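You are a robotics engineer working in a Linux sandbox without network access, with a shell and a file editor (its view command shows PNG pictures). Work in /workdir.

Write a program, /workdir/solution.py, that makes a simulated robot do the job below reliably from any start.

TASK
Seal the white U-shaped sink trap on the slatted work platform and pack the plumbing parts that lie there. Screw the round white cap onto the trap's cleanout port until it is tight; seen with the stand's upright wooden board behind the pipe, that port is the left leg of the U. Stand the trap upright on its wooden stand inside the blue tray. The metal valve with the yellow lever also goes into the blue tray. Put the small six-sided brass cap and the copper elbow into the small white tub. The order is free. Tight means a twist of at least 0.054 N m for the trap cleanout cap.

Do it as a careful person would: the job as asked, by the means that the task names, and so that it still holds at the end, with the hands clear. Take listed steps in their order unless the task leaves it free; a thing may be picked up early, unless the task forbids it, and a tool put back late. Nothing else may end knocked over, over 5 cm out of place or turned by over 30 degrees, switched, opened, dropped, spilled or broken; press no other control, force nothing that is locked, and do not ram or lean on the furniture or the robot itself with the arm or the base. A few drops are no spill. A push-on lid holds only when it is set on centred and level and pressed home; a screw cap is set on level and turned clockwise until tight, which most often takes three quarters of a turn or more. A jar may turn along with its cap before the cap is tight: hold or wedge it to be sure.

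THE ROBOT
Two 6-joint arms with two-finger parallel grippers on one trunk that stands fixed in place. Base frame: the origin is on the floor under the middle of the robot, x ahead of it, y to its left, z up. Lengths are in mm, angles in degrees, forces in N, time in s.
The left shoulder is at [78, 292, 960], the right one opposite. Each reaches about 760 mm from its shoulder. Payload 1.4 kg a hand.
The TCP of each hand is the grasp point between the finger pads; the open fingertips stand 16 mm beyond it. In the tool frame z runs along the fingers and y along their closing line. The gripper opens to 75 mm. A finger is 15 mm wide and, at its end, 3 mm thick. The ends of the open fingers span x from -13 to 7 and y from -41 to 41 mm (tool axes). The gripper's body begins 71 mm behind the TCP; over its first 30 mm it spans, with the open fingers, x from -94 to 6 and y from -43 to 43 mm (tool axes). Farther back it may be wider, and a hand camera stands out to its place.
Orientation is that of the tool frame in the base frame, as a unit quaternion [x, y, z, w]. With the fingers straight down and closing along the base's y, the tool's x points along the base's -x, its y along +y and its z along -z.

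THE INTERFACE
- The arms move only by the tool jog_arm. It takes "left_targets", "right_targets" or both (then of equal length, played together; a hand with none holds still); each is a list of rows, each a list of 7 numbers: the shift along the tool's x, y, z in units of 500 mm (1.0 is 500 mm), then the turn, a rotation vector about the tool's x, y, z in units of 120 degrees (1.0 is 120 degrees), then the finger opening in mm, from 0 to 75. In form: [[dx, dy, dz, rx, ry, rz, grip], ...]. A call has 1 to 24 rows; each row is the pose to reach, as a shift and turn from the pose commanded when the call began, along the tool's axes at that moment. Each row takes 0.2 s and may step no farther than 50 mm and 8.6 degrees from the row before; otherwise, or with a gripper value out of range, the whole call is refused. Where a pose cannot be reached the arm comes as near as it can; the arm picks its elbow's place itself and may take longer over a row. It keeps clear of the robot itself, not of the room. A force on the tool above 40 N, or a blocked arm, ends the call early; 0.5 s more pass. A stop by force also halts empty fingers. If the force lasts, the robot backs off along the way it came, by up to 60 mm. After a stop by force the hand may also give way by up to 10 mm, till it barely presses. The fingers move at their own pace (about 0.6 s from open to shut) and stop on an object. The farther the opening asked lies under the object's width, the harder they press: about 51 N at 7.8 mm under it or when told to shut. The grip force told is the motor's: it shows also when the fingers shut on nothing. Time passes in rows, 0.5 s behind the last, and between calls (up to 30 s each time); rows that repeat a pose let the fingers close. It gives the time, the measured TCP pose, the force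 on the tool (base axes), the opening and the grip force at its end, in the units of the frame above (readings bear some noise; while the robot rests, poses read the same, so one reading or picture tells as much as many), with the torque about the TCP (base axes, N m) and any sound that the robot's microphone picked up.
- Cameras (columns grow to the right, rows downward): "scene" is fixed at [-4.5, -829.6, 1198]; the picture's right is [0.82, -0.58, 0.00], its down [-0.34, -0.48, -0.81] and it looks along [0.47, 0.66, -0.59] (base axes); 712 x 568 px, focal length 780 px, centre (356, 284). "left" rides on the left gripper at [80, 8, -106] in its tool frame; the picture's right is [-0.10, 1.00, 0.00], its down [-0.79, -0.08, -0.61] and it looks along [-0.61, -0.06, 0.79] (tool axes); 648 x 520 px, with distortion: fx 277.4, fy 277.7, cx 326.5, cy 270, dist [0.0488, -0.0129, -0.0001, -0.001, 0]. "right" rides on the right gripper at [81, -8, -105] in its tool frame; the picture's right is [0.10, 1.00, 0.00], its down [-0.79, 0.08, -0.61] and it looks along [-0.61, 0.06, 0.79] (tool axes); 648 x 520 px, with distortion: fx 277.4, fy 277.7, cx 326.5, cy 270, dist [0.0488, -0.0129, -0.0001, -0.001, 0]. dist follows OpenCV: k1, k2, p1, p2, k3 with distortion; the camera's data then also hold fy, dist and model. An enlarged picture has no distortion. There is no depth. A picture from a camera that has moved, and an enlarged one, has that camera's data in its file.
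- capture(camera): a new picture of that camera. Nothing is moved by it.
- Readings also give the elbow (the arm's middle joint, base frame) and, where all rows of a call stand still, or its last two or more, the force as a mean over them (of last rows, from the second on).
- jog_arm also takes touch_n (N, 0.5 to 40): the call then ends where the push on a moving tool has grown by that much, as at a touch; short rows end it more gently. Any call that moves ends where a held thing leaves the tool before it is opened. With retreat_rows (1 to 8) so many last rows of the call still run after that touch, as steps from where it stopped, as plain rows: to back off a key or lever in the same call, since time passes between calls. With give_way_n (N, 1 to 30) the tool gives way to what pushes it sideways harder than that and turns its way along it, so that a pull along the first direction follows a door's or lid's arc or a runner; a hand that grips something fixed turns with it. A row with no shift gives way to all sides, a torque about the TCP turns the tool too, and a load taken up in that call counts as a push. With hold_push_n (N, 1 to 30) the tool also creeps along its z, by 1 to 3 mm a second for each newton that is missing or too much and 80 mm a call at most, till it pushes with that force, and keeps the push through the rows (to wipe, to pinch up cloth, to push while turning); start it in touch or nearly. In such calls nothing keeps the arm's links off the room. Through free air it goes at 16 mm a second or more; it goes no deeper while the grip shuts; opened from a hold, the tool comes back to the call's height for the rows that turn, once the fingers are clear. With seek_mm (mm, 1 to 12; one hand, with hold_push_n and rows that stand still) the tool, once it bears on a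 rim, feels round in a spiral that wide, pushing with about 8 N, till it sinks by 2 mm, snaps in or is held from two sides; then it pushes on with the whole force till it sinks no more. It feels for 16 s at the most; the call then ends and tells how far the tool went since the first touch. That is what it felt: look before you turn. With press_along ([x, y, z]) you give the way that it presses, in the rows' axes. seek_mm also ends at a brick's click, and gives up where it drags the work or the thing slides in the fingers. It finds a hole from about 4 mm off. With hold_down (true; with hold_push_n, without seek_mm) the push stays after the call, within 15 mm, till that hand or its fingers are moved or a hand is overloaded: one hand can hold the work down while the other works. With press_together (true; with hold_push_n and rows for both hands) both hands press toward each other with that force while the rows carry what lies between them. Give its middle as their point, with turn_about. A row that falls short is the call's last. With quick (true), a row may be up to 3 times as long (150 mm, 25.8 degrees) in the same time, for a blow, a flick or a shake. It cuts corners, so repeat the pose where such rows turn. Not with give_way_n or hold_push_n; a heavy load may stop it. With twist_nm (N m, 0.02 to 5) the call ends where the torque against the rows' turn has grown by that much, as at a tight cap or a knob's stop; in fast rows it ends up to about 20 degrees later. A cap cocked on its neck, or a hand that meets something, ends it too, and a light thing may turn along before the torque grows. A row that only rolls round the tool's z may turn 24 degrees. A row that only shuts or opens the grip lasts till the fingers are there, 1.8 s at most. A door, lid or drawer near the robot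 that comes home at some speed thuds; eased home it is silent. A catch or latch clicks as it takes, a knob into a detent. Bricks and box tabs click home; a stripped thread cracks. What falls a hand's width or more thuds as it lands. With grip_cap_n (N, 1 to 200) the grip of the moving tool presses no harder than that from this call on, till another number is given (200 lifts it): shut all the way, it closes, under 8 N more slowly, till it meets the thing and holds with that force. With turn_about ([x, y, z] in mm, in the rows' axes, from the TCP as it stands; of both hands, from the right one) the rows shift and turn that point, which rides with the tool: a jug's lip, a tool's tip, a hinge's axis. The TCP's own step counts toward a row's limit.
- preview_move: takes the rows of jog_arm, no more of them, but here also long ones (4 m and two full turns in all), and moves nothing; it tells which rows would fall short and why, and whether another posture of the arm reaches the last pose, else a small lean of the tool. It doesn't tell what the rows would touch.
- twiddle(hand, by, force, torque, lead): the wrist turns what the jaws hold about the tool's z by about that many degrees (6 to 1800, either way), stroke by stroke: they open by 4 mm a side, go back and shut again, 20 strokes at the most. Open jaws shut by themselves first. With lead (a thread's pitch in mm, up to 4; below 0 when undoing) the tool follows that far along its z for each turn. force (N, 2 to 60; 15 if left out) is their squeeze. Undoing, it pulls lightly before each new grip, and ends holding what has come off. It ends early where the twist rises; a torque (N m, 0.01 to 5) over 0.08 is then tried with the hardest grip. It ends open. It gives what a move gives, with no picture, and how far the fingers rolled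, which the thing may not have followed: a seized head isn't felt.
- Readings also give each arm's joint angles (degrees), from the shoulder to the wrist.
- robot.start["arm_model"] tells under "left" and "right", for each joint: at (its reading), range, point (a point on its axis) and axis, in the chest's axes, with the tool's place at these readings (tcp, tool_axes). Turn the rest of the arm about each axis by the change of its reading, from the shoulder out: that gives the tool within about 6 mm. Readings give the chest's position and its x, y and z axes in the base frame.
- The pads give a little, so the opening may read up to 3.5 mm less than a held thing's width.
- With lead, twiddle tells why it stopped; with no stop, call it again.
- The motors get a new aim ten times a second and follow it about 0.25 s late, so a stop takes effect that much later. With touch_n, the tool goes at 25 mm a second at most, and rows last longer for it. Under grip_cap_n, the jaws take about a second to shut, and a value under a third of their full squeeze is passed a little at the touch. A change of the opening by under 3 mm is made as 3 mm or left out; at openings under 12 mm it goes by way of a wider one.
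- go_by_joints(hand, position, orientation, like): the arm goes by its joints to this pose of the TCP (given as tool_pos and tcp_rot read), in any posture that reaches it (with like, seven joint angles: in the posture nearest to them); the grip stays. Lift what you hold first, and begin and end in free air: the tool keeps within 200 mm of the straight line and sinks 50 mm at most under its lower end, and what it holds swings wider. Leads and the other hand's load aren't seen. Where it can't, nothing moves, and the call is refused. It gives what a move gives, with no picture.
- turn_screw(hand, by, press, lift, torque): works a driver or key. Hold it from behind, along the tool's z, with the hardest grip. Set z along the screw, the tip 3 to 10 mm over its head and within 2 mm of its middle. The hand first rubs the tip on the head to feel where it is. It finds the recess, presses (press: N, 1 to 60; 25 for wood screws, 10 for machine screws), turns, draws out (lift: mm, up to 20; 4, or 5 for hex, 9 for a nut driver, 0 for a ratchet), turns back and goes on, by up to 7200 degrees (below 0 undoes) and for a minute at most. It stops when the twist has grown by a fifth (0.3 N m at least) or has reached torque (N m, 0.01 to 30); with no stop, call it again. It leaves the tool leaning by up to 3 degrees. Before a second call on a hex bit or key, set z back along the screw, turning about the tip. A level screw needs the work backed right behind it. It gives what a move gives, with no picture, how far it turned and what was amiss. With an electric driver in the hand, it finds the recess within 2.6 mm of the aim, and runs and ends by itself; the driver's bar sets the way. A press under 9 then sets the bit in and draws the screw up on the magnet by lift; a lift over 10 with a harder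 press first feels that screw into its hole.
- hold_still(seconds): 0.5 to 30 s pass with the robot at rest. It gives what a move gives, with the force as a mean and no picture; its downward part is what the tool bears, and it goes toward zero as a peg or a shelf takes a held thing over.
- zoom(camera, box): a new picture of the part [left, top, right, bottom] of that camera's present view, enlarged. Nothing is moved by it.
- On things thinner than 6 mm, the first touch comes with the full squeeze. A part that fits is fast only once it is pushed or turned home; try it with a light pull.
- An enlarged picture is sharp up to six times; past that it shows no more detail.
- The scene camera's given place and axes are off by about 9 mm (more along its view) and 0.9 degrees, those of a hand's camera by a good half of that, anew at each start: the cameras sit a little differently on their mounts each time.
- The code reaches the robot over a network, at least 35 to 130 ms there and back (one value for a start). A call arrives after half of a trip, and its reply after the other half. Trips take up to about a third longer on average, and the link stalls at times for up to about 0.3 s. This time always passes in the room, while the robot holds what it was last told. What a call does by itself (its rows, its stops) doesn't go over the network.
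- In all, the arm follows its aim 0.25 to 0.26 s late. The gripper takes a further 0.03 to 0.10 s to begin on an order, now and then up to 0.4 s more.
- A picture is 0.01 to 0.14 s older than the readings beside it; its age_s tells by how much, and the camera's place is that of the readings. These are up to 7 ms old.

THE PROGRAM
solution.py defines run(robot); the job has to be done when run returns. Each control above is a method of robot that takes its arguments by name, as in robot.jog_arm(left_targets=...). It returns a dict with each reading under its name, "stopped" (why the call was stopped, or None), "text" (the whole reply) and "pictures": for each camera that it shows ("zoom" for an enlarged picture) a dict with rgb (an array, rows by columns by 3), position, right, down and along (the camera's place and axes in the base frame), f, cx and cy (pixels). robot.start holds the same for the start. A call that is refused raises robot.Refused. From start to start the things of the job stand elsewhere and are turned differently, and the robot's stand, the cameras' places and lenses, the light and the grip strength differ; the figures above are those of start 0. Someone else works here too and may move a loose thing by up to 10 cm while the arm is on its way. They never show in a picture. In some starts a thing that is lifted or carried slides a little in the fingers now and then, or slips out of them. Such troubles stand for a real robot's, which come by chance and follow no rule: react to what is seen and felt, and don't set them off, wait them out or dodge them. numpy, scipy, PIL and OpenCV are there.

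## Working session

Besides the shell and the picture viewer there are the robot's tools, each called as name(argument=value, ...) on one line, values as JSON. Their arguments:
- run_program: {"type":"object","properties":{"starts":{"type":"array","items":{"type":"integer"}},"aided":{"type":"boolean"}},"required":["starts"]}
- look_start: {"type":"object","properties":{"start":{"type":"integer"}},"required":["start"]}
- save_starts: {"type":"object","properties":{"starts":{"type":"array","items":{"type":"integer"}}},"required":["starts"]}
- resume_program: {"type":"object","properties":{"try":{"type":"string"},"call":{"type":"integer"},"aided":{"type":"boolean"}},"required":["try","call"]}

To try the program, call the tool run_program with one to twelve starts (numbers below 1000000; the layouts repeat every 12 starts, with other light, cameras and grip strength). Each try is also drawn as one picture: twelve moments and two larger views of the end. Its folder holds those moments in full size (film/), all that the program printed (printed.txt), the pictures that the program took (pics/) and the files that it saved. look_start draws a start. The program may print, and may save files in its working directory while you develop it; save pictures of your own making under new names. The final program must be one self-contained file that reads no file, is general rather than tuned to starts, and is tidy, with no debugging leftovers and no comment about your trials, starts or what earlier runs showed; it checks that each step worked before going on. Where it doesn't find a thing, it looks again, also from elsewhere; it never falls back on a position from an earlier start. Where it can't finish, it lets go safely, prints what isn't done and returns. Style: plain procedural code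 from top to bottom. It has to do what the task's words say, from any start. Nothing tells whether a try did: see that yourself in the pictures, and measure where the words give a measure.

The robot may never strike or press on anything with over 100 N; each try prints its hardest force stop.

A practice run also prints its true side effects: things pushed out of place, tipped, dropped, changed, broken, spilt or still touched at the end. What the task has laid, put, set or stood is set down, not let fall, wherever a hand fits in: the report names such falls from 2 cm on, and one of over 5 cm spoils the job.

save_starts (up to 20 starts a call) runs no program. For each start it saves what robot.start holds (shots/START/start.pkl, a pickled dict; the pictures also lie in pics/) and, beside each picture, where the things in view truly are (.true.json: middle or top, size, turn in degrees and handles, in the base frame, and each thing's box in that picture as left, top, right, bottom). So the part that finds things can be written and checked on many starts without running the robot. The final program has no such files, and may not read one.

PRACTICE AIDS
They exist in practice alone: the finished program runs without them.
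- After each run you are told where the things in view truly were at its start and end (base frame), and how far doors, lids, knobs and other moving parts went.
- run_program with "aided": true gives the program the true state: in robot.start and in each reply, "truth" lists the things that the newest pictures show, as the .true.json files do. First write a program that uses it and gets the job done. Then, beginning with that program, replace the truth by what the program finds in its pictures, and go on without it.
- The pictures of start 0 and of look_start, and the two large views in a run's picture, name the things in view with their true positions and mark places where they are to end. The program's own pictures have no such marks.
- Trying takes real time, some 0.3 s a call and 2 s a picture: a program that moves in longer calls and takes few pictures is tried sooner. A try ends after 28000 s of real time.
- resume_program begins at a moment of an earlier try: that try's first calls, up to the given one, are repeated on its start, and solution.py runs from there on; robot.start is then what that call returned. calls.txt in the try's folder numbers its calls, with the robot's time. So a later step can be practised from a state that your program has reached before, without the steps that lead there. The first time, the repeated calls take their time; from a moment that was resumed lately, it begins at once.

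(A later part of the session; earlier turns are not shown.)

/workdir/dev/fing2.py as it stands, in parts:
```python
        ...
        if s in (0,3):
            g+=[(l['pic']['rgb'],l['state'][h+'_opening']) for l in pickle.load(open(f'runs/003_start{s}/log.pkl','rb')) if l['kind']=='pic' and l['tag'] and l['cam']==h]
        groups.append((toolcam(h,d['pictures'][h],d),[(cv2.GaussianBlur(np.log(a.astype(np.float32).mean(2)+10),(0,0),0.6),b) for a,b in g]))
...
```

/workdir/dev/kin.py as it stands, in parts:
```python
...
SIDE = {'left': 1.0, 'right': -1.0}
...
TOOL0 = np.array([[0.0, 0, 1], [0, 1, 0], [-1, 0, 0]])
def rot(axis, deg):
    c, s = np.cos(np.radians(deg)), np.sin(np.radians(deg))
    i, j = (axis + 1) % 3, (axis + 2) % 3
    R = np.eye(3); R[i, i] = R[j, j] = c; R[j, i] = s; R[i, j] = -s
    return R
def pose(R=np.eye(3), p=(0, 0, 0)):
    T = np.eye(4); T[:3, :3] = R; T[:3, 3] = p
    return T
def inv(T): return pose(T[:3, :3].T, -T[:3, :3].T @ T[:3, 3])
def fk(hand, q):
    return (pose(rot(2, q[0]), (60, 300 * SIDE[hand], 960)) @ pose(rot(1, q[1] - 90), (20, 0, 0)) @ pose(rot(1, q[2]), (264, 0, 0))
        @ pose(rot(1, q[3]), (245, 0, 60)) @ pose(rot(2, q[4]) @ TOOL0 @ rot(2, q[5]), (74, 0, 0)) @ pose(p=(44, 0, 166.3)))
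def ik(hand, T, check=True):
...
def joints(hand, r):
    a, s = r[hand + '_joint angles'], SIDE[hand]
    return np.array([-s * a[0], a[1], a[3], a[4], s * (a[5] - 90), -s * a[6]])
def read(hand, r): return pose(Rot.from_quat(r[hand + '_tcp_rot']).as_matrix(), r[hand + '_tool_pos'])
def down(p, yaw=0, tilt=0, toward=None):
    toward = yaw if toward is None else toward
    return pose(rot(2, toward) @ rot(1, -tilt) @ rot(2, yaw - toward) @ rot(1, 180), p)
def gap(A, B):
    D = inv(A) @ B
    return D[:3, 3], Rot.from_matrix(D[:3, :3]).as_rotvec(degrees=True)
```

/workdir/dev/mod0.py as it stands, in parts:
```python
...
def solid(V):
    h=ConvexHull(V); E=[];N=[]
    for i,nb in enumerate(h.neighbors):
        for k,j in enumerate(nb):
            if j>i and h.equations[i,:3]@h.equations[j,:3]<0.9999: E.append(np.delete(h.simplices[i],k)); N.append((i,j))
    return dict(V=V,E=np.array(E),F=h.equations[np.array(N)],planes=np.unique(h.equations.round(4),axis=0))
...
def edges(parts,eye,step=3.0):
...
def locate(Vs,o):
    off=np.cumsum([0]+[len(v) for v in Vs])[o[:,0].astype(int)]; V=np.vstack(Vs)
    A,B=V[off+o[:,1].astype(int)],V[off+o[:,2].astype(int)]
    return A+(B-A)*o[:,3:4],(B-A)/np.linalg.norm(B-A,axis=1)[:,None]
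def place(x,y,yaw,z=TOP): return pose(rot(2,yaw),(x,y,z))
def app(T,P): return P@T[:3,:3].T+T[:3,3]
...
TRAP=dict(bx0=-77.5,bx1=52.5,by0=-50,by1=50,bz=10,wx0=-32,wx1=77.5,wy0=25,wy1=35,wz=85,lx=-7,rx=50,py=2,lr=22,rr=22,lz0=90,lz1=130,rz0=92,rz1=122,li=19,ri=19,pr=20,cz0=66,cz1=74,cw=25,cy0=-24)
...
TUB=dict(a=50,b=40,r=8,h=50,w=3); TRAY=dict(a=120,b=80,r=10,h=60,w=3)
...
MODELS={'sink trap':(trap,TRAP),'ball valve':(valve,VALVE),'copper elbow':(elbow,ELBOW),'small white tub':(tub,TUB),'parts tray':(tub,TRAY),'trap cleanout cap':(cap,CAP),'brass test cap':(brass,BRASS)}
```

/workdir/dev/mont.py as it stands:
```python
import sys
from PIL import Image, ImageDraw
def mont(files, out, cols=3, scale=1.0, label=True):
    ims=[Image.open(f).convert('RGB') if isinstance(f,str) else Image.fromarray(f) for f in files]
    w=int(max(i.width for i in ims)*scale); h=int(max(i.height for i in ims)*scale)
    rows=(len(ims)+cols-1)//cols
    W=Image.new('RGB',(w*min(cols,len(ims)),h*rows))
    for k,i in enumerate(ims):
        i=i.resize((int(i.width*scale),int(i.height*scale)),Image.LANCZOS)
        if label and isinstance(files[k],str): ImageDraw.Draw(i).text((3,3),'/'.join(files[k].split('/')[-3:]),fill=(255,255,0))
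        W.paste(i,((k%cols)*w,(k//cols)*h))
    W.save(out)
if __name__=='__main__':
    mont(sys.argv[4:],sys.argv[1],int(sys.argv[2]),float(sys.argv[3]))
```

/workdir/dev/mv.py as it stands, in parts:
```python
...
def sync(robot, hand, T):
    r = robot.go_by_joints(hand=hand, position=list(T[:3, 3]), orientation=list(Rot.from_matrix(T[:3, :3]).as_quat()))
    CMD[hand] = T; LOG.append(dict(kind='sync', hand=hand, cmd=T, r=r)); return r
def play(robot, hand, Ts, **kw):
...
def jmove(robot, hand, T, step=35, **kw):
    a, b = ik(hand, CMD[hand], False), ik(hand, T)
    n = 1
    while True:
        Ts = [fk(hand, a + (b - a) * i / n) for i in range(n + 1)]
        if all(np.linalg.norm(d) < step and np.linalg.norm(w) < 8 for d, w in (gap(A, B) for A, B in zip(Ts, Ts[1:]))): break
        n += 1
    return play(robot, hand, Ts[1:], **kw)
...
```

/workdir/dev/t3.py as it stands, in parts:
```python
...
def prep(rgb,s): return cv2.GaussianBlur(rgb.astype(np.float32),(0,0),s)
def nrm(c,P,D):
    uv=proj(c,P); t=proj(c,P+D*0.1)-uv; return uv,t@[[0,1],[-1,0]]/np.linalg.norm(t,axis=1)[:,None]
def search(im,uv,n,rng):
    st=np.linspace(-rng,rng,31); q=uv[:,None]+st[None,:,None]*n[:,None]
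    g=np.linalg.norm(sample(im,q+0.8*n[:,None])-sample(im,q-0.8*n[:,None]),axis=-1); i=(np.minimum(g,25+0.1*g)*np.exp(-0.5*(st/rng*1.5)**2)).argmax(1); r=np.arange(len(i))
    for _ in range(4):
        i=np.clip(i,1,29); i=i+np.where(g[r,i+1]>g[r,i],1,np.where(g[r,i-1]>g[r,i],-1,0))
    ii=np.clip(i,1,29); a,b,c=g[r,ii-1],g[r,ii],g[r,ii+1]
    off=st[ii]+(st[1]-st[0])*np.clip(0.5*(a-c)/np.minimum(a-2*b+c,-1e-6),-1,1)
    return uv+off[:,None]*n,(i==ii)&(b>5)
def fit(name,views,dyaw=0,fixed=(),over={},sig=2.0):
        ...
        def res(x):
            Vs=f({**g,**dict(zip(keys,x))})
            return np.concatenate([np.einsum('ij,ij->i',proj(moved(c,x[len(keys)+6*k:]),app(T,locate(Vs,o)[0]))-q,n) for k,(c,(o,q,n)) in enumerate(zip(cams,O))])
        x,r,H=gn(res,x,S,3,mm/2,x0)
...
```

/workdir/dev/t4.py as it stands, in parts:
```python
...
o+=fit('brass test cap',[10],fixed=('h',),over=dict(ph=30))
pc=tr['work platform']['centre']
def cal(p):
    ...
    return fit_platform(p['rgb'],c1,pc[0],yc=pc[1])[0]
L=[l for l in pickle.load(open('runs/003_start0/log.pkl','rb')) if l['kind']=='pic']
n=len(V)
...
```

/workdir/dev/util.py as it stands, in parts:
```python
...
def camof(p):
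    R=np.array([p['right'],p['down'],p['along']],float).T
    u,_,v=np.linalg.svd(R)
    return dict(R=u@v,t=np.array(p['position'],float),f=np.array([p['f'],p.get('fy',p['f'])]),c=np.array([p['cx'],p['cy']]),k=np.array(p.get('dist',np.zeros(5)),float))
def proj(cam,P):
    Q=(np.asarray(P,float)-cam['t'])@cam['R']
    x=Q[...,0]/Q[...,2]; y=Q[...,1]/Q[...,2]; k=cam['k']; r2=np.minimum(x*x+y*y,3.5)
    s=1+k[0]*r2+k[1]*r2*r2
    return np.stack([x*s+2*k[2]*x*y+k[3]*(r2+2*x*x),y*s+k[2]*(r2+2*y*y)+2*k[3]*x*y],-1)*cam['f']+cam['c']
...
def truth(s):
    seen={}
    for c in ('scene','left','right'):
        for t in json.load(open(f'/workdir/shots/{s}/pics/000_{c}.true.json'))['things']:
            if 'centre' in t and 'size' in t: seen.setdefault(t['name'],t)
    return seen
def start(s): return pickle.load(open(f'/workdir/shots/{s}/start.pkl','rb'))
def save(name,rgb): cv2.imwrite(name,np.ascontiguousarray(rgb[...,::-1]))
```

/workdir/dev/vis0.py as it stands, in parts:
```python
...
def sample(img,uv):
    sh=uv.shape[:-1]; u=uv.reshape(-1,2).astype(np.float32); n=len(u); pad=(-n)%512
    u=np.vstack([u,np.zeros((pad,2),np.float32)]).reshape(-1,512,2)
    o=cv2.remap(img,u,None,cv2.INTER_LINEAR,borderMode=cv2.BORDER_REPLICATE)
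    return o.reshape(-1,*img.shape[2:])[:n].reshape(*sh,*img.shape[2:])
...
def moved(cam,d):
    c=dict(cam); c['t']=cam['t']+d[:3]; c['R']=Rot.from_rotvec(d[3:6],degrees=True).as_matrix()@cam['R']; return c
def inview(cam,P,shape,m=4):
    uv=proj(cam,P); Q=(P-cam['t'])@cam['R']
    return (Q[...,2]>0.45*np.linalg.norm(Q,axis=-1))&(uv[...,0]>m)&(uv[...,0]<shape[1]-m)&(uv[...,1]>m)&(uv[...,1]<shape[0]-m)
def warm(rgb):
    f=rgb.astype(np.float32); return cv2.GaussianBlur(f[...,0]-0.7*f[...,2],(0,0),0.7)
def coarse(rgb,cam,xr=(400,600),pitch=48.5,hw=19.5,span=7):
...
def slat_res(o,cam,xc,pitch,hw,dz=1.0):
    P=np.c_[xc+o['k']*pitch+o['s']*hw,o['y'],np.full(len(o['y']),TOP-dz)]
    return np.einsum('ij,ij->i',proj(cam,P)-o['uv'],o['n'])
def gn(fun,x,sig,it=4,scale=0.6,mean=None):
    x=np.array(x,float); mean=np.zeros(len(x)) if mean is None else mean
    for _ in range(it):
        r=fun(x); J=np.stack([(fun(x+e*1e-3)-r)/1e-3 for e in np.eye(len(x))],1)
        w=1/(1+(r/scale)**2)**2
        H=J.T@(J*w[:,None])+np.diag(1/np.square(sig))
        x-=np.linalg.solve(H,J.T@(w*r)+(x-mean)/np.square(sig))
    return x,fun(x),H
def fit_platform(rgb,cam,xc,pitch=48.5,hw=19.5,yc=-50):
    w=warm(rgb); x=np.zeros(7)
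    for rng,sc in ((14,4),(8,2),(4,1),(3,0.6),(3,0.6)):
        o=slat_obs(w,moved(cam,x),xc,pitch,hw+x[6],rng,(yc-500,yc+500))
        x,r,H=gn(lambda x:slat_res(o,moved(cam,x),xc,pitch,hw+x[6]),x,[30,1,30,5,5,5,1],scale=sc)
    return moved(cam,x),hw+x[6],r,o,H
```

View /workdir/m.png

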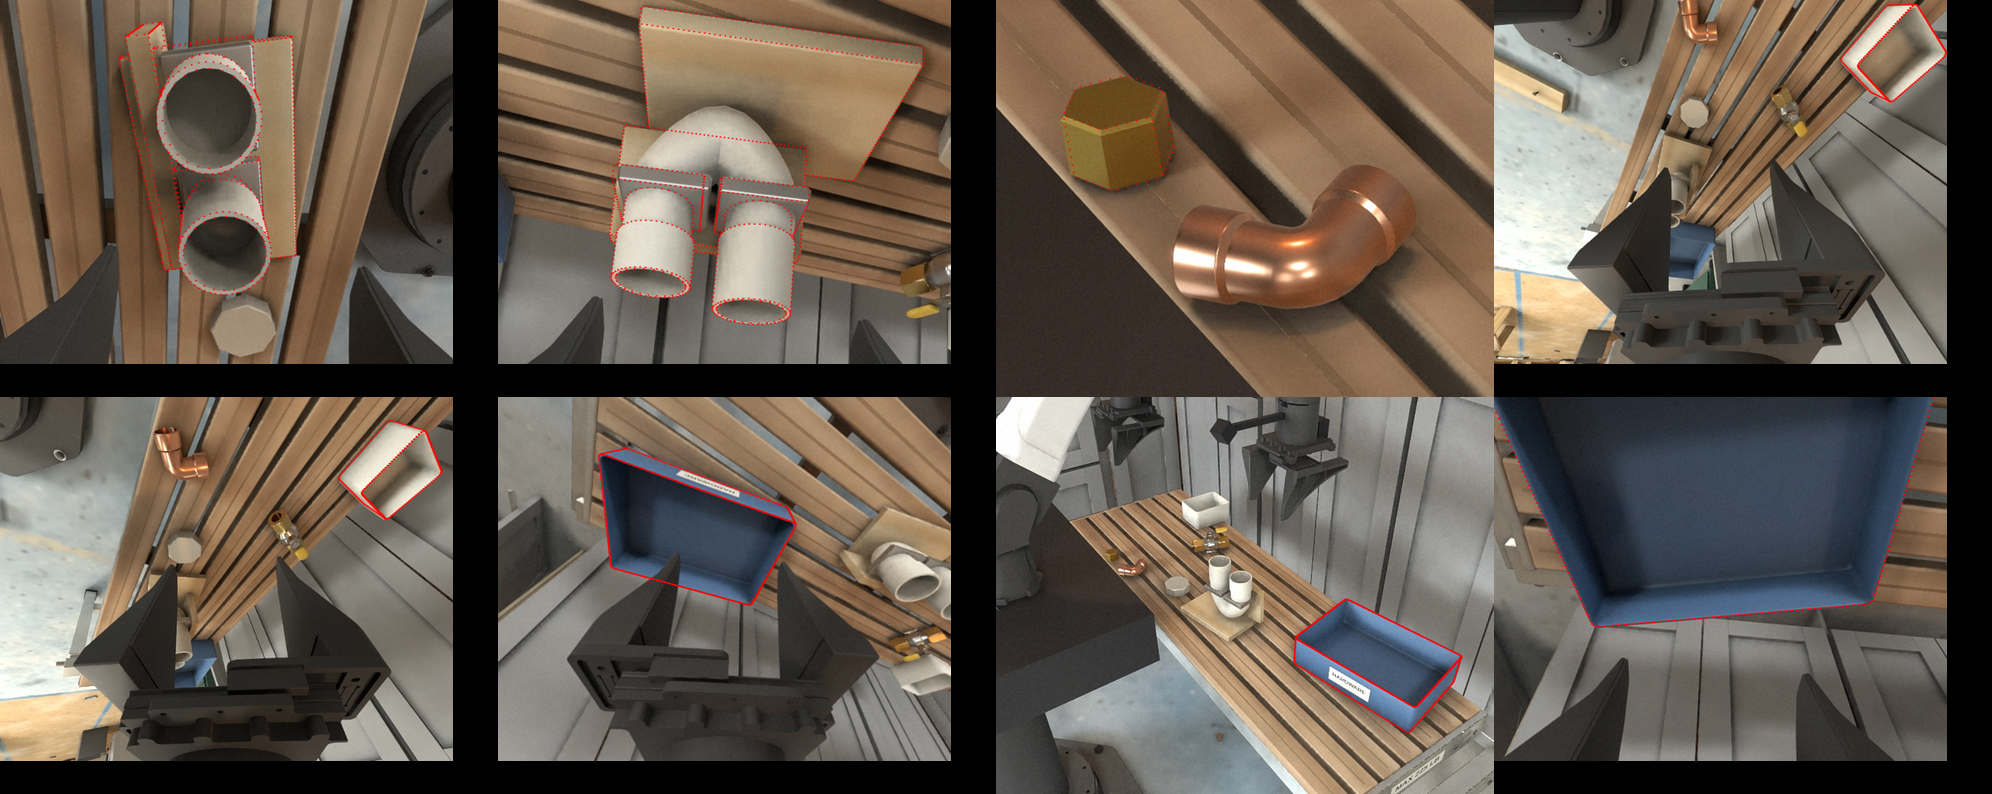

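```bash
cd /workdir; cat > dev/t5.py <<'EOF'
from t3 import *
TRAP.update(bx1=62.5,wx0=-37,wx1=77.5,wy0=22.5,wy1=32.5,wz=84,cz0=67,cz1=75,lz0=90,rz0=95,lx=-7.5,rx=47.5,rz1=120,py=0,lr=21,rr=21,pr=19,cw=23,cy0=-22.5,li=18.8,ri=18.8)
BRASS.update(ph=30,r=14.5); TUB.update(a=49.5,b=39.5,r=6); TRAY.update(a=119.5,b=79.5,r=6)
out={}
for s in (0,3):
    tr=truth(s); pc=tr['work platform']['centre']
    names=[n for n in MODELS if 'elbow' not in n]
    Vs=[app(place(*tr[n]['centre'][:2],tr[n]['yaw']),v) for n in names for v in MODELS[n][0](MODELS[n][1])[:1 if 'tub' in n or 'tray' in n else None]]
    parts=[solid(v) for v in Vs]
    for l in [l for l in pickle.load(open(f'runs/003_start{s}/log.pkl','rb')) if l['kind']=='pic' and l['tag'] in ('','g75')]:
        p=l['pic']; cam=camof(p); c1,xc,sc=coarse(p['rgb'],cam,xr=(480,526)); c1['t']=c1['t']+[pc[0]-xc,0,0]
        c,hw,r,o,H=fit_platform(p['rgb'],c1,pc[0],pitch=48.33,yc=pc[1])
        im=prep(p['rgb'],0.6); e=edges(parts,c['t'],3); P,D=locate(Vs,e); ok=inview(c,P,im.shape,8)&(proj(c,P)[:,1]<235); P,D=P[ok],D[ok]
        if len(P)<30: continue
        uv,n=nrm(c,P,D); G=np.array([[0,y,0] for y in np.arange(-30,30,.5)]); q=proj(c,P[None]-G[:,None])
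        c=moved(c,np.r_[G[np.minimum(np.linalg.norm(sample(im,q+n)-sample(im,q-n),axis=-1),30).mean(1).argmax()],0,0,0])
        x=np.zeros(6)
        for rng in (3,2,2):
            uv,n=nrm(moved(c,x),P,D); q,ok=search(im,uv,n,rng)
            x,r,H=gn(lambda x:np.r_[slat_res(o,moved(c,x),pc[0],48.33,hw),0.3*np.einsum('ij,ij->i',proj(moved(c,x),P)-q,n)[ok]],x,[30,30,30,5,5,5],scale=0.4)
        c=moved(c,x); sd=np.sqrt(np.diag(np.linalg.inv(H)))
        out.setdefault((s,l['cam']),[]).append(dict(C=pose(c['R'],c['t']),C0=pose(cam['R'],cam['t']),r=l['state'],H=H))
        if s==0 and l['cam']=='left': print(joints(l['cam'],l['state']).round(0),c['t']-cam['t'],Rot.from_matrix(c['R']@cam['R'].T).as_rotvec(degrees=True),sd,len(P))
pickle.dump(out,open('dev/poses.pkl','wb'))
EOF
python3 dev/t5.py
cat > dev/t6.py <<'EOF'
from vis0 import *
from scipy.optimize import least_squares
out=pickle.load(open('dev/poses.pkl','rb'))
def se3(d): return pose(Rot.from_rotvec(d[3:6],degrees=True).as_matrix(),d[:3])
def chain(hand,q):
    T=pose(rot(2,q[0]),(60,300*SIDE[hand],960)); o=[T]
    for A in (pose(rot(1,q[1]-90),(20,0,0)),pose(rot(1,q[2]),(264,0,0)),pose(rot(1,q[3]),(245,0,60)),pose(rot(2,q[4]),(74,0,0)),pose(TOOL0@rot(2,q[5]))): T=T@A; o.append(T)
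    return o
def grav(hand,q):
    F=chain(hand,q); ms=[(1,1.4,(132,0,0)),(2,1.0,(130,0,50)),(3,.45,(50,0,0)),(4,.4,(35,0,0)),(5,.75,(0,0,70))]
    ax=[2,1,1,1,2,2]; t=np.zeros(6)
    for j in range(6):
        for k,m,c in ms:
            if k>=j: t[j]+=np.cross((F[k]@np.r_[c,1])[:3]-F[j][:3,3],[0,0,-9.81*m])@F[j][:3,ax[j]]/1000
    return t
for key,L in out.items():
    h=key[1]; cmds=None
    log=pickle.load(open(f'runs/003_start{key[0]}/log.pkl','rb'))
    for l in L:
        l['cmd']=[ik(h,e['cmd'],False) for e in log if 'r' in e and e['r']['time_s']==l['r']['time_s']][0]
        l['q']=ik(h,read(h,l['r']),False); l['g']=grav(h,l['q']); l['M']=inv(read(h,l['r']))@l['C0']
    for name,S in (('offs',[3]*6+[1e-6]*18),('offs+flex',[3]*6+[1e-6,.3,.3,1,1,1]+[1e-6]*12),('offs+flex+lash',[3]*6+[1e-6,.3,.3,1,1,1]+[1]*6+[1e-6]*6),('offs+flex+base',[3]*6+[1e-6,.3,.3,1,1,1]+[1e-6]*6+[3,3,3,1,1,1]),('all',[3]*6+[1e-6,.3,.3,1,1,1]+[1]*6+[3,3,3,1,1,1])):
        S=np.r_[S,6,3,6,.3,.3,.3]
        def err(x):
            E=[]
            for l in L:
                q=l['q']+x[:6]+x[6:12]*l['g']+x[12:18]*np.tanh((l['q']-l['cmd'])/0.15)
                B=pose(p=(60,300*SIDE[h],960)); C=B@se3(x[18:24])@inv(B)@fk(h,q)@l['M']@pose(p=l['M'][:3,:3].T@x[24:27])@pose(Rot.from_rotvec(x[27:30],degrees=True).as_matrix())
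                E.append(np.r_[C[:3,3]-l['C'][:3,3],Rot.from_matrix(C[:3,:3]@l['C'][:3,:3].T).as_rotvec(degrees=True)])
            return np.array(E)
        s=least_squares(lambda z:np.r_[(err(z*S)/[1,1,1,.2,.2,.2]).ravel(),z],np.zeros(30),loss='soft_l1')
        x=s.x*S
        print(key,name,'rms',np.sqrt((err(x)**2).mean(0)),'med',np.median(np.abs(err(x)),0))
    print('   ',x[:6],x[6:12],x[12:18],x[18:24],x[24:])
EOF
python3 dev/t6.py
```

```text
[-17.  40. 138. -25.   0.  -1.] [6.5  9.5  5.44] [ 1.21  3.96 -0.27] [0.25 0.61 0.93 0.06 0.11 0.05] 447
[-11.  46.  87.  24.  -8. -19.] [3.44 7.07 2.9 ] [ 0.89  3.84 -0.33] [1.43 0.83 1.46 0.1  0.27 0.05] 523
[-33.  46.  87.  39.   0.  19.] [9.79 8.37 1.6 ] [2.52 3.38 0.06] [1.1  0.72 0.86 0.09 0.18 0.04] 600
[-35.  57.  73.  34.  -9. -80.] [ 7.16 13.76 -8.16] [3.44 2.89 0.  ] [0.51 0.48 0.36 0.07 0.08 0.02] 841
[-42.  78.  38.  60.   1.  20.] [13.15 13.83  2.73] [3.33 3.35 0.26] [0.77 0.66 0.47 0.11 0.13 0.04] 513
[-36.  46. 120.  -8.   9.  18.] [10.27 10.06  1.36] [ 2.98  3.36 -0.36] [0.45 0.58 0.79 0.07 0.13 0.05] 488
[ 6. 60. 82. 13. -9. 93.] [ 6.19 -0.98 -5.01] [-1.23  4.33 -0.22] [0.79 0.84 0.52 0.11 0.14 0.02] 117
[  5.  39. 101.  42.  -0.  43.] [ 9.4  -0.76  2.19] [-1.37  3.71  0.23] [1.32 1.43 0.95 0.09 0.2  0.02] 60
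[-36.  44. 114.   8.   5. -44.] [ 9.79 16.07  2.34] [ 3.01  3.29 -0.16] [0.31 0.62 0.69 0.07 0.09 0.05] 608
[ -3.  84.  30.  68.  -1. -45.] [ 30.98 -10.1   -6.64] [0.28 9.53 0.  ] [1.05 0.81 0.35 0.14 0.19 0.03] 301
[ -7.  40. 107.  26.  -1.  58.] [8.88 1.26 2.05] [-0.02  4.41  0.22] [0.9  0.82 0.52 0.11 0.14 0.05] 217
[-12.  56.  63.  59.  -0.  10.] [10.72  6.66  6.76] [0.44 3.95 0.14] [0.98 0.63 0.45 0.08 0.13 0.02] 765
[  3.  42. 113.  -3.   9. -12.] [1.39 3.51 4.07] [-0.98  4.09 -0.63] [0.78 1.52 1.44 0.18 0.23 0.13] 370
[ -9.  33. 125.   2.   3.  88.] [ 9.84 -0.77 -3.68] [ 0.42  4.65 -0.  ] [0.96 0.59 0.37 0.08 0.15 0.02] 245
[-22.  75.  51.  50.  -2. -91.] [ 5.18 13.06 -2.48] [2.07 3.77 0.08] [0.65 0.48 0.25 0.07 0.11 0.03] 270
[  1.  46. 118.   5.  -6. -56.] [3.64 2.81 3.94] [-0.24  4.06  0.01] [0.57 0.73 0.62 0.1  0.12 0.06] 257
[-14.  40.  99.  41.  -0. -15.] [8.14 7.59 3.81] [0.57 3.32 0.13] [0.89 0.83 0.75 0.08 0.14 0.03] 513
(0, 'left') offs rms [9.57 7.53 3.36 0.48 1.35 0.22] med [1.44 4.08 2.42 0.35 0.11 0.14]
(0, 'left') offs+flex rms [9.54 7.45 3.29 0.48 1.37 0.22] med [1.29 3.51 2.53 0.34 0.11 0.14]
(0, 'left') offs+flex+lash rms [9.48 7.33 2.98 0.46 1.41 0.14] med [1.43 4.47 2.25 0.37 0.12 0.08]
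(0, 'left') offs+flex+base rms [5.9  4.24 3.29 0.13 1.42 0.13] med [0.57 0.72 0.8  0.07 0.14 0.09]
(0, 'left') all rms [5.86 4.31 2.91 0.07 1.43 0.07] med [0.49 1.   0.53 0.05 0.12 0.06]
    [ 0.05  1.37  0.17  3.46 -0.77  0.07] [-0.    0.02  0.14  0.43  0.21 -0.  ] [0.11 0.12 0.16 0.32 0.19 0.08] [16.48  0.42 -1.38  0.27 -1.84  0.01] [-2.87  3.17 -0.38 -0.28 -0.01 -0.07]
(0, 'right') offs rms [3.54 3.12 4.87 0.25 0.63 0.21] med [1.66 2.6  1.76 0.18 0.33 0.14]
(0, 'right') offs+flex rms [3.78 3.2  4.84 0.25 0.54 0.21] med [2.22 2.3  1.68 0.2  0.24 0.14]
(0, 'right') offs+flex+lash rms [3.83 3.06 4.58 0.26 0.56 0.14] med [1.88 1.85 1.3  0.15 0.18 0.1 ]
(0, 'right') offs+flex+base rms [1.7  1.71 3.86 0.15 0.54 0.16] med [0.51 0.63 0.89 0.1  0.17 0.1 ]
(0, 'right') all rms [1.69 1.68 3.7  0.15 0.53 0.12] med [0.39 0.51 0.87 0.11 0.18 0.1 ]
    [ 0.24 -2.06  0.24  3.88  0.84  0.05] [ 0.    0.1  -0.07  0.48  0.25 -0.  ] [ 0.08  0.03 -0.   -0.08  0.03  0.09] [ 11.34  -3.29 -17.65  -0.65  -0.62   0.03] [-5.19 -2.01 -9.5   0.26 -0.09 -0.02]
(3, 'left') offs rms [1.15 1.46 3.65 0.32 0.52 0.21] med [0.75 1.1  0.52 0.21 0.15 0.17]
(3, 'left') offs+flex rms [1.11 1.49 3.5  0.33 0.47 0.22] med [0.8  1.19 0.57 0.16 0.13 0.17]
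(3, 'left') offs+flex+lash rms [1.11 1.17 3.45 0.33 0.46 0.1 ] med [0.72 0.45 0.56 0.19 0.12 0.09]
(3, 'left') offs+flex+base rms [1.12 0.99 3.12 0.08 0.4  0.2 ] med [0.72 0.91 0.51 0.07 0.13 0.17]
(3, 'left') all rms [1.1  0.69 3.12 0.09 0.39 0.11] med [0.63 0.29 0.56 0.05 0.16 0.09]
    [ 0.12  1.81 -0.69 -0.08  0.44 -0.24] [-0.   -0.03  0.12  0.57  0.06  0.  ] [ 0.18  0.03  0.05 -0.05  0.03  0.04] [-1.28 -2.23 -4.22 -0.15 -1.42  0.01] [-5.22  3.49  0.66  0.46  0.09  0.  ]
(3, 'right') offs rms [2.03 1.66 4.7  0.47 0.55 0.27] med [0.93 0.89 1.53 0.42 0.21 0.11]
(3, 'right') offs+flex rms [1.72 1.71 4.6  0.5  0.49 0.26] med [0.55 0.95 1.31 0.34 0.15 0.13]
(3, 'right') offs+flex+lash rms [1.72 1.41 4.62 0.5  0.55 0.21] med [0.8  1.02 0.83 0.3  0.17 0.14]
(3, 'right') offs+flex+base rms [1.65 1.4  3.77 0.2  0.37 0.21] med [0.99 0.52 1.29 0.11 0.13 0.15]
(3, 'right') all rms [1.74 1.29 3.6  0.2  0.35 0.13] med [0.93 0.72 1.19 0.09 0.14 0.09]
    [ 0.25  0.78  0.38 -1.75 -0.17 -1.32] [ 0.    0.01  0.11  0.85  0.13 -0.  ] [0.16 0.13 0.18 0.14 0.13 0.08] [-2.98  0.28 -4.27 -0.27 -1.81  0.03] [ 2.46 -1.81  2.13  0.38  0.78  0.44]
```

```bash
cd /workdir; cat > dev/t7.py <<'EOF'
from vis0 import *
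def jac(h,q):
    T=fk(h,q); J=[]
    for e in np.eye(6):
        U=fk(h,q+e*0.01); J.append(np.r_[(U[:3,3]-T[:3,3])/1000,Rot.from_matrix(U[:3,:3]@T[:3,:3].T).as_rotvec()]/np.radians(0.01))
    return np.array(J).T
for run in ('003_start0','003_start3'):
  for h in SIDE:
    A=[];B=[];D=[];prev=None
    for l in pickle.load(open(f'runs/{run}/log.pkl','rb')):
        if l['kind']!='pic' and l['hand']==h:
            r=l['r']; q=ik(h,read(h,r),False); c=ik(h,l['cmd'],False)
            if prev is not None and np.abs(c-prev).max()>1:
                A.append(c-q); B.append(jac(h,q).T@np.r_[r[h+'_ft_force'],r[h+'_wrist_torque']]); D.append(np.sign(c-prev))
            prev=c
    A,B,D=map(np.array,(A,B,D))
    print(run,h,'K Nm/deg',np.array([np.polyfit(A[:,j],B[:,j],1)[0] for j in range(6)]),'corr',np.array([np.corrcoef(A[:,j],B[:,j])[0,1] for j in range(6)]))
    F=np.array([np.polyfit(D[:,j],A[:,j],1) for j in range(6)])
    print('    fric',F[:,0],'bias',F[:,1],'rest',(A-D*F[:,0]-F[:,1]).std(0),'tau fric',np.array([np.polyfit(D[:,j],B[:,j],1)[0] for j in range(6)]))
EOF
python3 dev/t7.py
cat > dev/e3.py <<'EOF'
def run(robot):
    h = 'right'; np.set_printoptions(precision=2, suppress=True, linewidth=200)
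    sync(robot, h, down((400, -300, 720), 0))
    T = down((450, -200, 680), 60); q = ik(h, T)
    r = jmove(robot, h, T); print('move', ik(h, read(h, r), False) - q, r[h + '_tool_pos'])
    for s in (0.5, 0.5, 1, 3):
        r = robot.hold_still(seconds=s); print('hold', s, ik(h, read(h, r), False) - q, r[h + '_tool_pos'])
    for d in (0.3, 0.6, 0.9, 1.2, 1.5, 1.8, 2.1, 1.8, 1.5, 1.2, .9, .6, .3, 0, -.3, -.6, -.9, 2, -2, 2, -2):
        r = play(robot, h, [fk(h, q + d)] * 2); print('step', d, ik(h, read(h, r), False) - q - d, r[h + '_tool_pos'])
    p = robot.capture(camera=h)['pictures'][h]; r = robot.hold_still(seconds=0.5); p2 = robot.capture(camera=h)['pictures'][h]
    print(p['position'], p2['position'], r[h + '_tool_pos'])
    T = read(h, r); t = r['time_s']; r = sync(robot, h, T); print('sync', r['time_s'] - t, gap(T, read(h, r)))
EOF
cat dev/kin.py dev/mv.py dev/e3.py > solution.py
```

```text
003_start0 left K Nm/deg [-0.8   0.12 -1.39  1.34 -0.03 -0.45] corr [-0.55  0.14 -0.69  0.63 -0.08 -0.66]
    fric [0.15 0.82 0.46 0.35 0.29 0.23] bias [ 0.01  0.05 -0.21  0.07 -0.03 -0.02] rest [0.12 0.37 0.63 0.52 0.16 0.19] tau fric [-0.19 -0.05 -0.87  0.55 -0.02 -0.13]
003_start0 right K Nm/deg [-0.38  0.23 -2.09  1.51  0.01  0.01] corr [-0.44  0.35 -0.84  0.64  0.04  0.02]
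    fric [0.16 0.79 0.41 0.26 0.3  0.32] bias [-0.05 -0.07  0.01 -0.03 -0.02 -0.01] rest [0.18 0.24 0.38 0.35 0.14 0.18] tau fric [-0.07  0.11 -0.96  0.18  0.   -0.03]
003_start3 left K Nm/deg [-0.44  0.53 -0.21  0.13 -0.29 -0.08] corr [-0.43  0.54 -0.07  0.04 -0.56 -0.18]
    fric [0.23 0.7  0.12 0.21 0.29 0.33] bias [-0.    0.01 -0.2   0.05 -0.    0.  ] rest [0.18 0.3  0.61 0.43 0.12 0.22] tau fric [-0.11  0.4  -1.41  0.65 -0.09 -0.07]
003_start3 right K Nm/deg [-0.17  0.17 -1.01  0.82 -0.08  0.04] corr [-0.25  0.2  -0.46  0.31 -0.24  0.1 ]
    fric [0.24 0.82 0.53 0.29 0.31 0.31] bias [-0.04  0.01 -0.16  0.09  0.01 -0.05] rest [0.25 0.42 0.58 0.4  0.21 0.27] tau fric [-0.03  0.16 -1.09  0.82 -0.04 -0.03]
```

run_program(starts=[4], aided=true)

```text
start 4: the program crashed; ended at 28 s after 24 calls; force stops 0; side effects: none; picture: runs/005_start4/film.png
truly, at the start (base frame, mm): sink trap middle [499.0, -101.0, 565.0], turned -102.0 degrees; parts tray top [425.0, -307.0, 503.0], turned 3.0 degrees; brass test cap middle [508.0, 75.0, 510.0], turned 35.0 degrees; small white tub middle [556.0, 376.0, 525.0], turned -149.0 degrees; copper elbow middle [443.0, 380.0, 512.0], turned 140.0 degrees; ball valve middle [639.0, 58.0, 522.0], turned 179.0 degrees; parts tray middle [425.0, -307.0, 530.0], turned 3.0 degrees; trap cleanout cap middle [420.0, 30.0, 509.0], turned 0.0 degrees; ball valve lever middle [624.0, 58.0, 548.0], turned to -0.0 degrees (shut 90.0, open 0.0); work platform middle [503.0, -51.0, 460.0], turned 90.0 degrees
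truly, at the end (base frame, mm): sink trap middle [499.0, -101.0, 565.0], turned -102.0 degrees; parts tray top [425.0, -307.0, 503.0], turned 3.0 degrees; brass test cap middle [508.0, 75.0, 510.0], turned 35.0 degrees; small white tub middle [556.0, 376.0, 525.0], turned -149.0 degrees; copper elbow middle [443.0, 380.0, 512.0], turned 140.0 degrees; ball valve middle [639.0, 58.0, 522.0], turned 179.0 degrees; parts tray middle [425.0, -307.0, 530.0], turned 3.0 degrees; work platform middle [503.0, -51.0, 460.0], turned 90.0 degrees; trap cleanout cap middle [420.0, 30.0, 509.0], turned 0.0 degrees; ball valve lever middle [624.0, 58.0, 548.0], turned to -0.0 degrees (shut 90.0, open 0.0)
truly, parts that move: ball valve lever turns from 90 (shut) to 0 (open) degrees: -0 at the start, -0 to -0 on the way, -0 at the end
move [-0.13 -0.71  0.51 -0.41 -0.11  0.38] [451.5, -200.6, 683.2]
hold 0.5 [-0.11 -0.81  0.65 -0.55  0.02  0.3 ] [451.4, -200.1, 683.3]
hold 0.5 [-0.11 -0.81  0.65 -0.55  0.02  0.3 ] [451.4, -200.1, 683.3]
hold 1 [-0.09 -0.75  0.67 -0.61  0.02  0.32] [451.3, -200.0, 682.9]
hold 3 [-0.04 -0.76  0.69 -0.65 -0.09  0.37] [451.3, -199.9, 682.9]
step 0.3 [-0.24 -0.96  0.36 -0.64 -0.23  0.02] [449.5, -199.3, 682.4]
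step 0.6 [-0.1  -0.69  0.15 -0.05 -0.37  0.05] [441.6, -198.1, 678.9]
step 0.9 [-0.15 -0.66 -0.17  0.23 -0.25 -0.06] [436.9, -196.5, 677.0]
step 1.2 [-0.14 -0.6  -0.38  0.11 -0.3  -0.17] [433.0, -194.8, 674.5]
step 1.5 [-0.12 -0.57 -0.2   0.12 -0.21 -0.32] [425.9, -193.7, 671.4]
step 1.8 [-0.02 -0.74 -0.07  0.09 -0.29 -0.39] [420.1, -192.2, 669.8]
step 2.1 [-0.13 -0.65 -0.14 -0.08 -0.22 -0.18] [415.1, -191.3, 666.9]
step 1.8 [ 0.04 -0.42  0.2   0.12 -0.02  0.15] [415.9, -192.2, 667.2]
step 1.5 [ 0.18 -0.15  0.06  0.29  0.14  0.31] [420.1, -192.3, 668.2]
step 1.2 [0.12 0.28 0.   0.35 0.38 0.41] [423.7, -193.8, 668.0]
step 0.9 [0.22 0.53 0.08 0.4  0.28 0.12] [427.6, -195.4, 668.7]
step 0.6 [0.1  0.8  0.18 0.31 0.33 0.17] [431.8, -197.8, 669.1]
step 0.3 [0.04 0.79 0.01 0.18 0.38 0.29] [439.2, -198.7, 672.0]
step 0 [ 0.08  0.96 -0.02  0.32  0.45  0.49] [443.5, -199.9, 673.7]
step -0.3 [ 0.05  1.   -0.13  0.39  0.34  0.31] [449.7, -201.8, 676.5]
step -0.6 [ 0.14  1.09 -0.24  0.79  0.4   0.39] [453.8, -202.9, 679.2]
step -0.9 [0.36 0.95 0.17 0.16 0.26 0.45] [459.5, -203.1, 681.6]
Traceback (most recent call last):
  File "solution.py", line 86, in run
    r = play(robot, h, [fk(h, q + d)] * 2); print('step', d, ik(h, read(h, r), False) - q - d, r[h + '_tool_pos'])
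  File "solution.py", line 54, in play
    r = robot.jog_arm(**{hand + '_targets': rows}, **kw); CMD[hand] = T
Refused: row 1 steps farther than a row can; nothing moved
```

```bash
cd /workdir
cat > dev/t8.py <<'EOF'
from t3 import *
TRAP.update(bx1=62.5,wx0=-37,wx1=77.5,wy0=22.5,wy1=32.5,wz=84,cz0=67,cz1=75,lz0=90,rz0=95,lx=-7.5,rx=47.5,rz1=120,py=0,lr=21,rr=21,pr=19,cw=23,cy0=-22.5,li=18.8,ri=18.8)
BRASS.update(ph=30,r=14.5); TUB.update(a=49.5,b=39.5,r=6); TRAY.update(a=119.5,b=79.5,r=6)
CL={'sink trap':['plate','board','pipe','pipe','in','in','pipe','pipe','clamp','clamp'],'ball valve':['hex','hex','ball','ball','ball','lever'],'copper elbow':['copper']*7,'small white tub':['tub','tubin'],'parts tray':['tray','trayin'],'trap cleanout cap':['cap'],'brass test cap':['brass']}
S={}; ends=[]; vis=[]
for s in range(20):
    tr=truth(s); pc=tr['work platform']['centre']; d=start(s)
    Vs=[];cl=[]
    for n in MODELS:
        for v,k in zip(MODELS[n][0](MODELS[n][1]),CL[n]): Vs.append(app(place(*tr[n]['centre'][:2],tr[n]['yaw']-90*('elbow' in n)),v)); cl.append(k)
    parts=[solid(v) for v in Vs]
    for h in SIDE:
        p=d['pictures'][h]; cam=camof(p); c1,xc,sc=coarse(p['rgb'],cam); c1['t']=c1['t']+[pc[0]-xc,0,0]
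        c,hw,r,o,H=fit_platform(p['rgb'],c1,pc[0],pitch=48.33,yc=pc[1])
        im=prep(p['rgb'],0.6); e=edges(parts,c['t'],3); P,D=locate(Vs,e); ok=inview(c,P,im.shape,8)&(proj(c,P)[:,1]<235); P,D=P[ok],D[ok]
        uv,n=nrm(c,P,D); G=np.array([[0,y,0] for y in np.arange(-30,30,.25)]); q=proj(c,P[None]-G[:,None])
        c=moved(c,np.r_[G[np.minimum(np.linalg.norm(sample(im,q+n)-sample(im,q-n),axis=-1),30).mean(1).argmax()],0,0,0])
        lab=np.full(im.shape[:2],255,np.uint8)
        X,Y=np.meshgrid(pc[0]+(np.arange(-3,4)[:,None]*48.33+np.arange(-15,15.1,1)).ravel(),pc[1]+np.arange(-495,495,1.)); W=np.c_[X.ravel(),Y.ravel(),np.full(X.size,500)]
        W=W[inview(c,W,im.shape)]; u=proj(c,W).round().astype(int); lab[u[:,1],u[:,0]]=200
        for k in sorted(range(len(Vs)),key=lambda k:Vs[k][:,2].max()):
            if ((Vs[k]-c['t'])@c['R'][:,2]).min()>30: cv2.fillConvexPoly(lab,cv2.convexHull(proj(c,Vs[k]).round().astype(np.int32)),k)
        lab[232:]=255
        lg=np.log(im+4); F=np.stack([lg[...,0]-lg[...,1],lg[...,2]-lg[...,1],lg[...,1]],-1); wood=np.median(F[lab==200],0)
        for k in np.unique(lab):
            m=cv2.erode((lab==k).astype(np.uint8),np.ones((3,3),np.uint8))>0
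            if k<255 and m.sum()>5: S.setdefault('wood' if k==200 else cl[k],[]).append((F[m]-wood)[np.random.randint(m.sum(),size=200)])
        S.setdefault('woodabs',[]).append(wood[None])
        w=warm(p['rgb'])
        for sg in (-1,1):
            ys=np.arange(485,525,.5); W=np.stack(np.broadcast_arrays(pc[0]+(np.arange(-3,4)[:,None]*48.33+np.arange(-12,13,4)).ravel()[:,None],pc[1]+sg*ys[None],500.),-1)
            ok=(inview(c,W,im.shape)&(proj(c,W)[...,1]<232)).all(1)
            if ok.sum()>10:
                pr=np.median(sample(w,proj(c,W[ok])),0); ends.append((sg,ys[2:-2][(pr[:-4]-pr[4:]).argmax()]))
        if s in (1,4,9) : vis.append(np.hstack([p['rgb'][:340],np.clip(128+(F-wood)[:340]*[350,200,120],0,255).astype(np.uint8)]))
for k,v in S.items():
    v=np.vstack(v); print(f'{k:8s}',*[np.percentile(v[:,i],[3,15,50,85,97]) for i in range(3)])
ends=np.array(ends); print([np.percentile(ends[ends[:,0]==s,1],[10,50,90]) for s in (-1,1)])
save('m.png',np.vstack([vis[0],vis[2],vis[5]]))
L=[l['r'] for l in pickle.load(open('runs/003_start0/log.pkl','rb')) if 'r' in l][3:9]
for r in L: print(r['right_joint angles'],r['right_tool_pos'],r['right_tcp_rot'])
EOF
python3 dev/t8.py
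```

```text
plate    [-0.13 -0.09 -0.06 -0.02  0.02] [-0.1  -0.05 -0.    0.05  0.1 ] [-0.6  -0.1   0.16  0.32  0.42]
clamp    [-0.22 -0.19 -0.14 -0.07  0.01] [-0.02  0.08  0.16  0.22  0.25] [-0.66 -0.2   0.04  0.23  0.39]
copper   [-0.1   0.05  0.18  0.25  0.31] [-0.21 -0.14 -0.07  0.02  0.14] [-0.87 -0.43 -0.22  0.1   0.48]
cap      [-0.18 -0.17 -0.14 -0.12 -0.05] [0.06 0.12 0.15 0.17 0.19] [-0.37  0.08  0.23  0.32  0.37]
brass    [-0.04  0.04  0.12  0.18  0.21] [-0.83 -0.73 -0.56 -0.3  -0.05] [-0.67 -0.51 -0.19  0.17  0.37]
wood     [-0.05 -0.03  0.    0.04  0.06] [-0.06 -0.03 -0.    0.03  0.06] [-0.38 -0.19  0.    0.13  0.23]
woodabs  [0.15 0.17 0.22 0.25 0.27] [-0.31 -0.3  -0.26 -0.22 -0.19] [4.69 4.73 4.85 4.94 5.07]
board    [-0.17 -0.12 -0.07  0.01  0.07] [-0.14 -0.08  0.    0.09  0.18] [-0.95 -0.54  0.01  0.31  0.46]
pipe     [-0.22 -0.2  -0.17 -0.13 -0.08] [0.08 0.13 0.18 0.2  0.22] [-0.52 -0.03  0.36  0.56  0.64]
in       [-0.17 -0.15 -0.1  -0.05 -0.03] [-0.01  0.02  0.09  0.14  0.17] [-0.97 -0.71 -0.47 -0.16  0.19]
hex      [-0.05  0.    0.06  0.14  0.34] [-0.74 -0.41 -0.28 -0.17 -0.08] [-1.49 -0.6  -0.32 -0.08  0.09]
ball     [-0.19 -0.14 -0.04  0.01  0.11] [-0.39 -0.23  0.05  0.16  0.2 ] [-0.71 -0.48 -0.22  0.05  0.25]
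tray     [-0.5  -0.46 -0.41 -0.26 -0.1 ] [0.15 0.34 0.46 0.5  0.52] [-0.91 -0.66 -0.37  0.01  0.15]
trayin   [-0.53 -0.48 -0.44 -0.39 -0.34] [0.38 0.43 0.49 0.53 0.57] [-1.39 -1.06 -0.63 -0.35 -0.26]
tub      [-0.23 -0.22 -0.19 -0.17 -0.11] [0.12 0.17 0.19 0.22 0.25] [-0.11  0.2   0.47  0.63  0.74]
lever    [-0.11 -0.06 -0.01  0.01  0.03] [-0.68 -0.63 -0.55 -0.37 -0.24] [0.06 0.18 0.23 0.34 0.44]
tubin    [-0.21 -0.19 -0.1  -0.07 -0.04] [0.01 0.04 0.08 0.18 0.22] [-0.39 -0.17  0.03  0.17  0.5 ]
[array([496.95, 501.25, 504.05]), array([491.45, 498.  , 501.5 ])]
[-31.1, 10.5, 0.0, 130.0, 40.1, 90.1, -6.0] [249.5, -419.9, 829.0] [0.217, 0.976, 0.001, -0.005]
[-31.1, 10.5, 0.0, 130.0, 40.1, 90.1, -6.0] [249.3, -420.0, 829.0] [0.217, 0.976, 0.001, -0.005]
[-31.1, 10.5, 0.0, 130.0, 40.1, 90.1, -6.0] [249.3, -419.9, 829.0] [0.217, 0.976, 0.001, -0.005]
[-31.1, 10.5, 0.0, 130.0, 40.1, 90.1, -6.0] [249.2, -419.9, 829.0] [0.217, 0.976, 0.001, -0.005]
[-31.1, 10.4, 0.0, 130.0, 40.1, 90.1, -6.0] [249.1, -419.9, 828.9] [0.217, 0.976, 0.001, -0.005]
[-31.1, 10.4, 0.0, 130.0, 40.1, 90.1, -6.0] [249.1, -419.9, 829.0] [0.217, 0.976, 0.001, -0.005]
```

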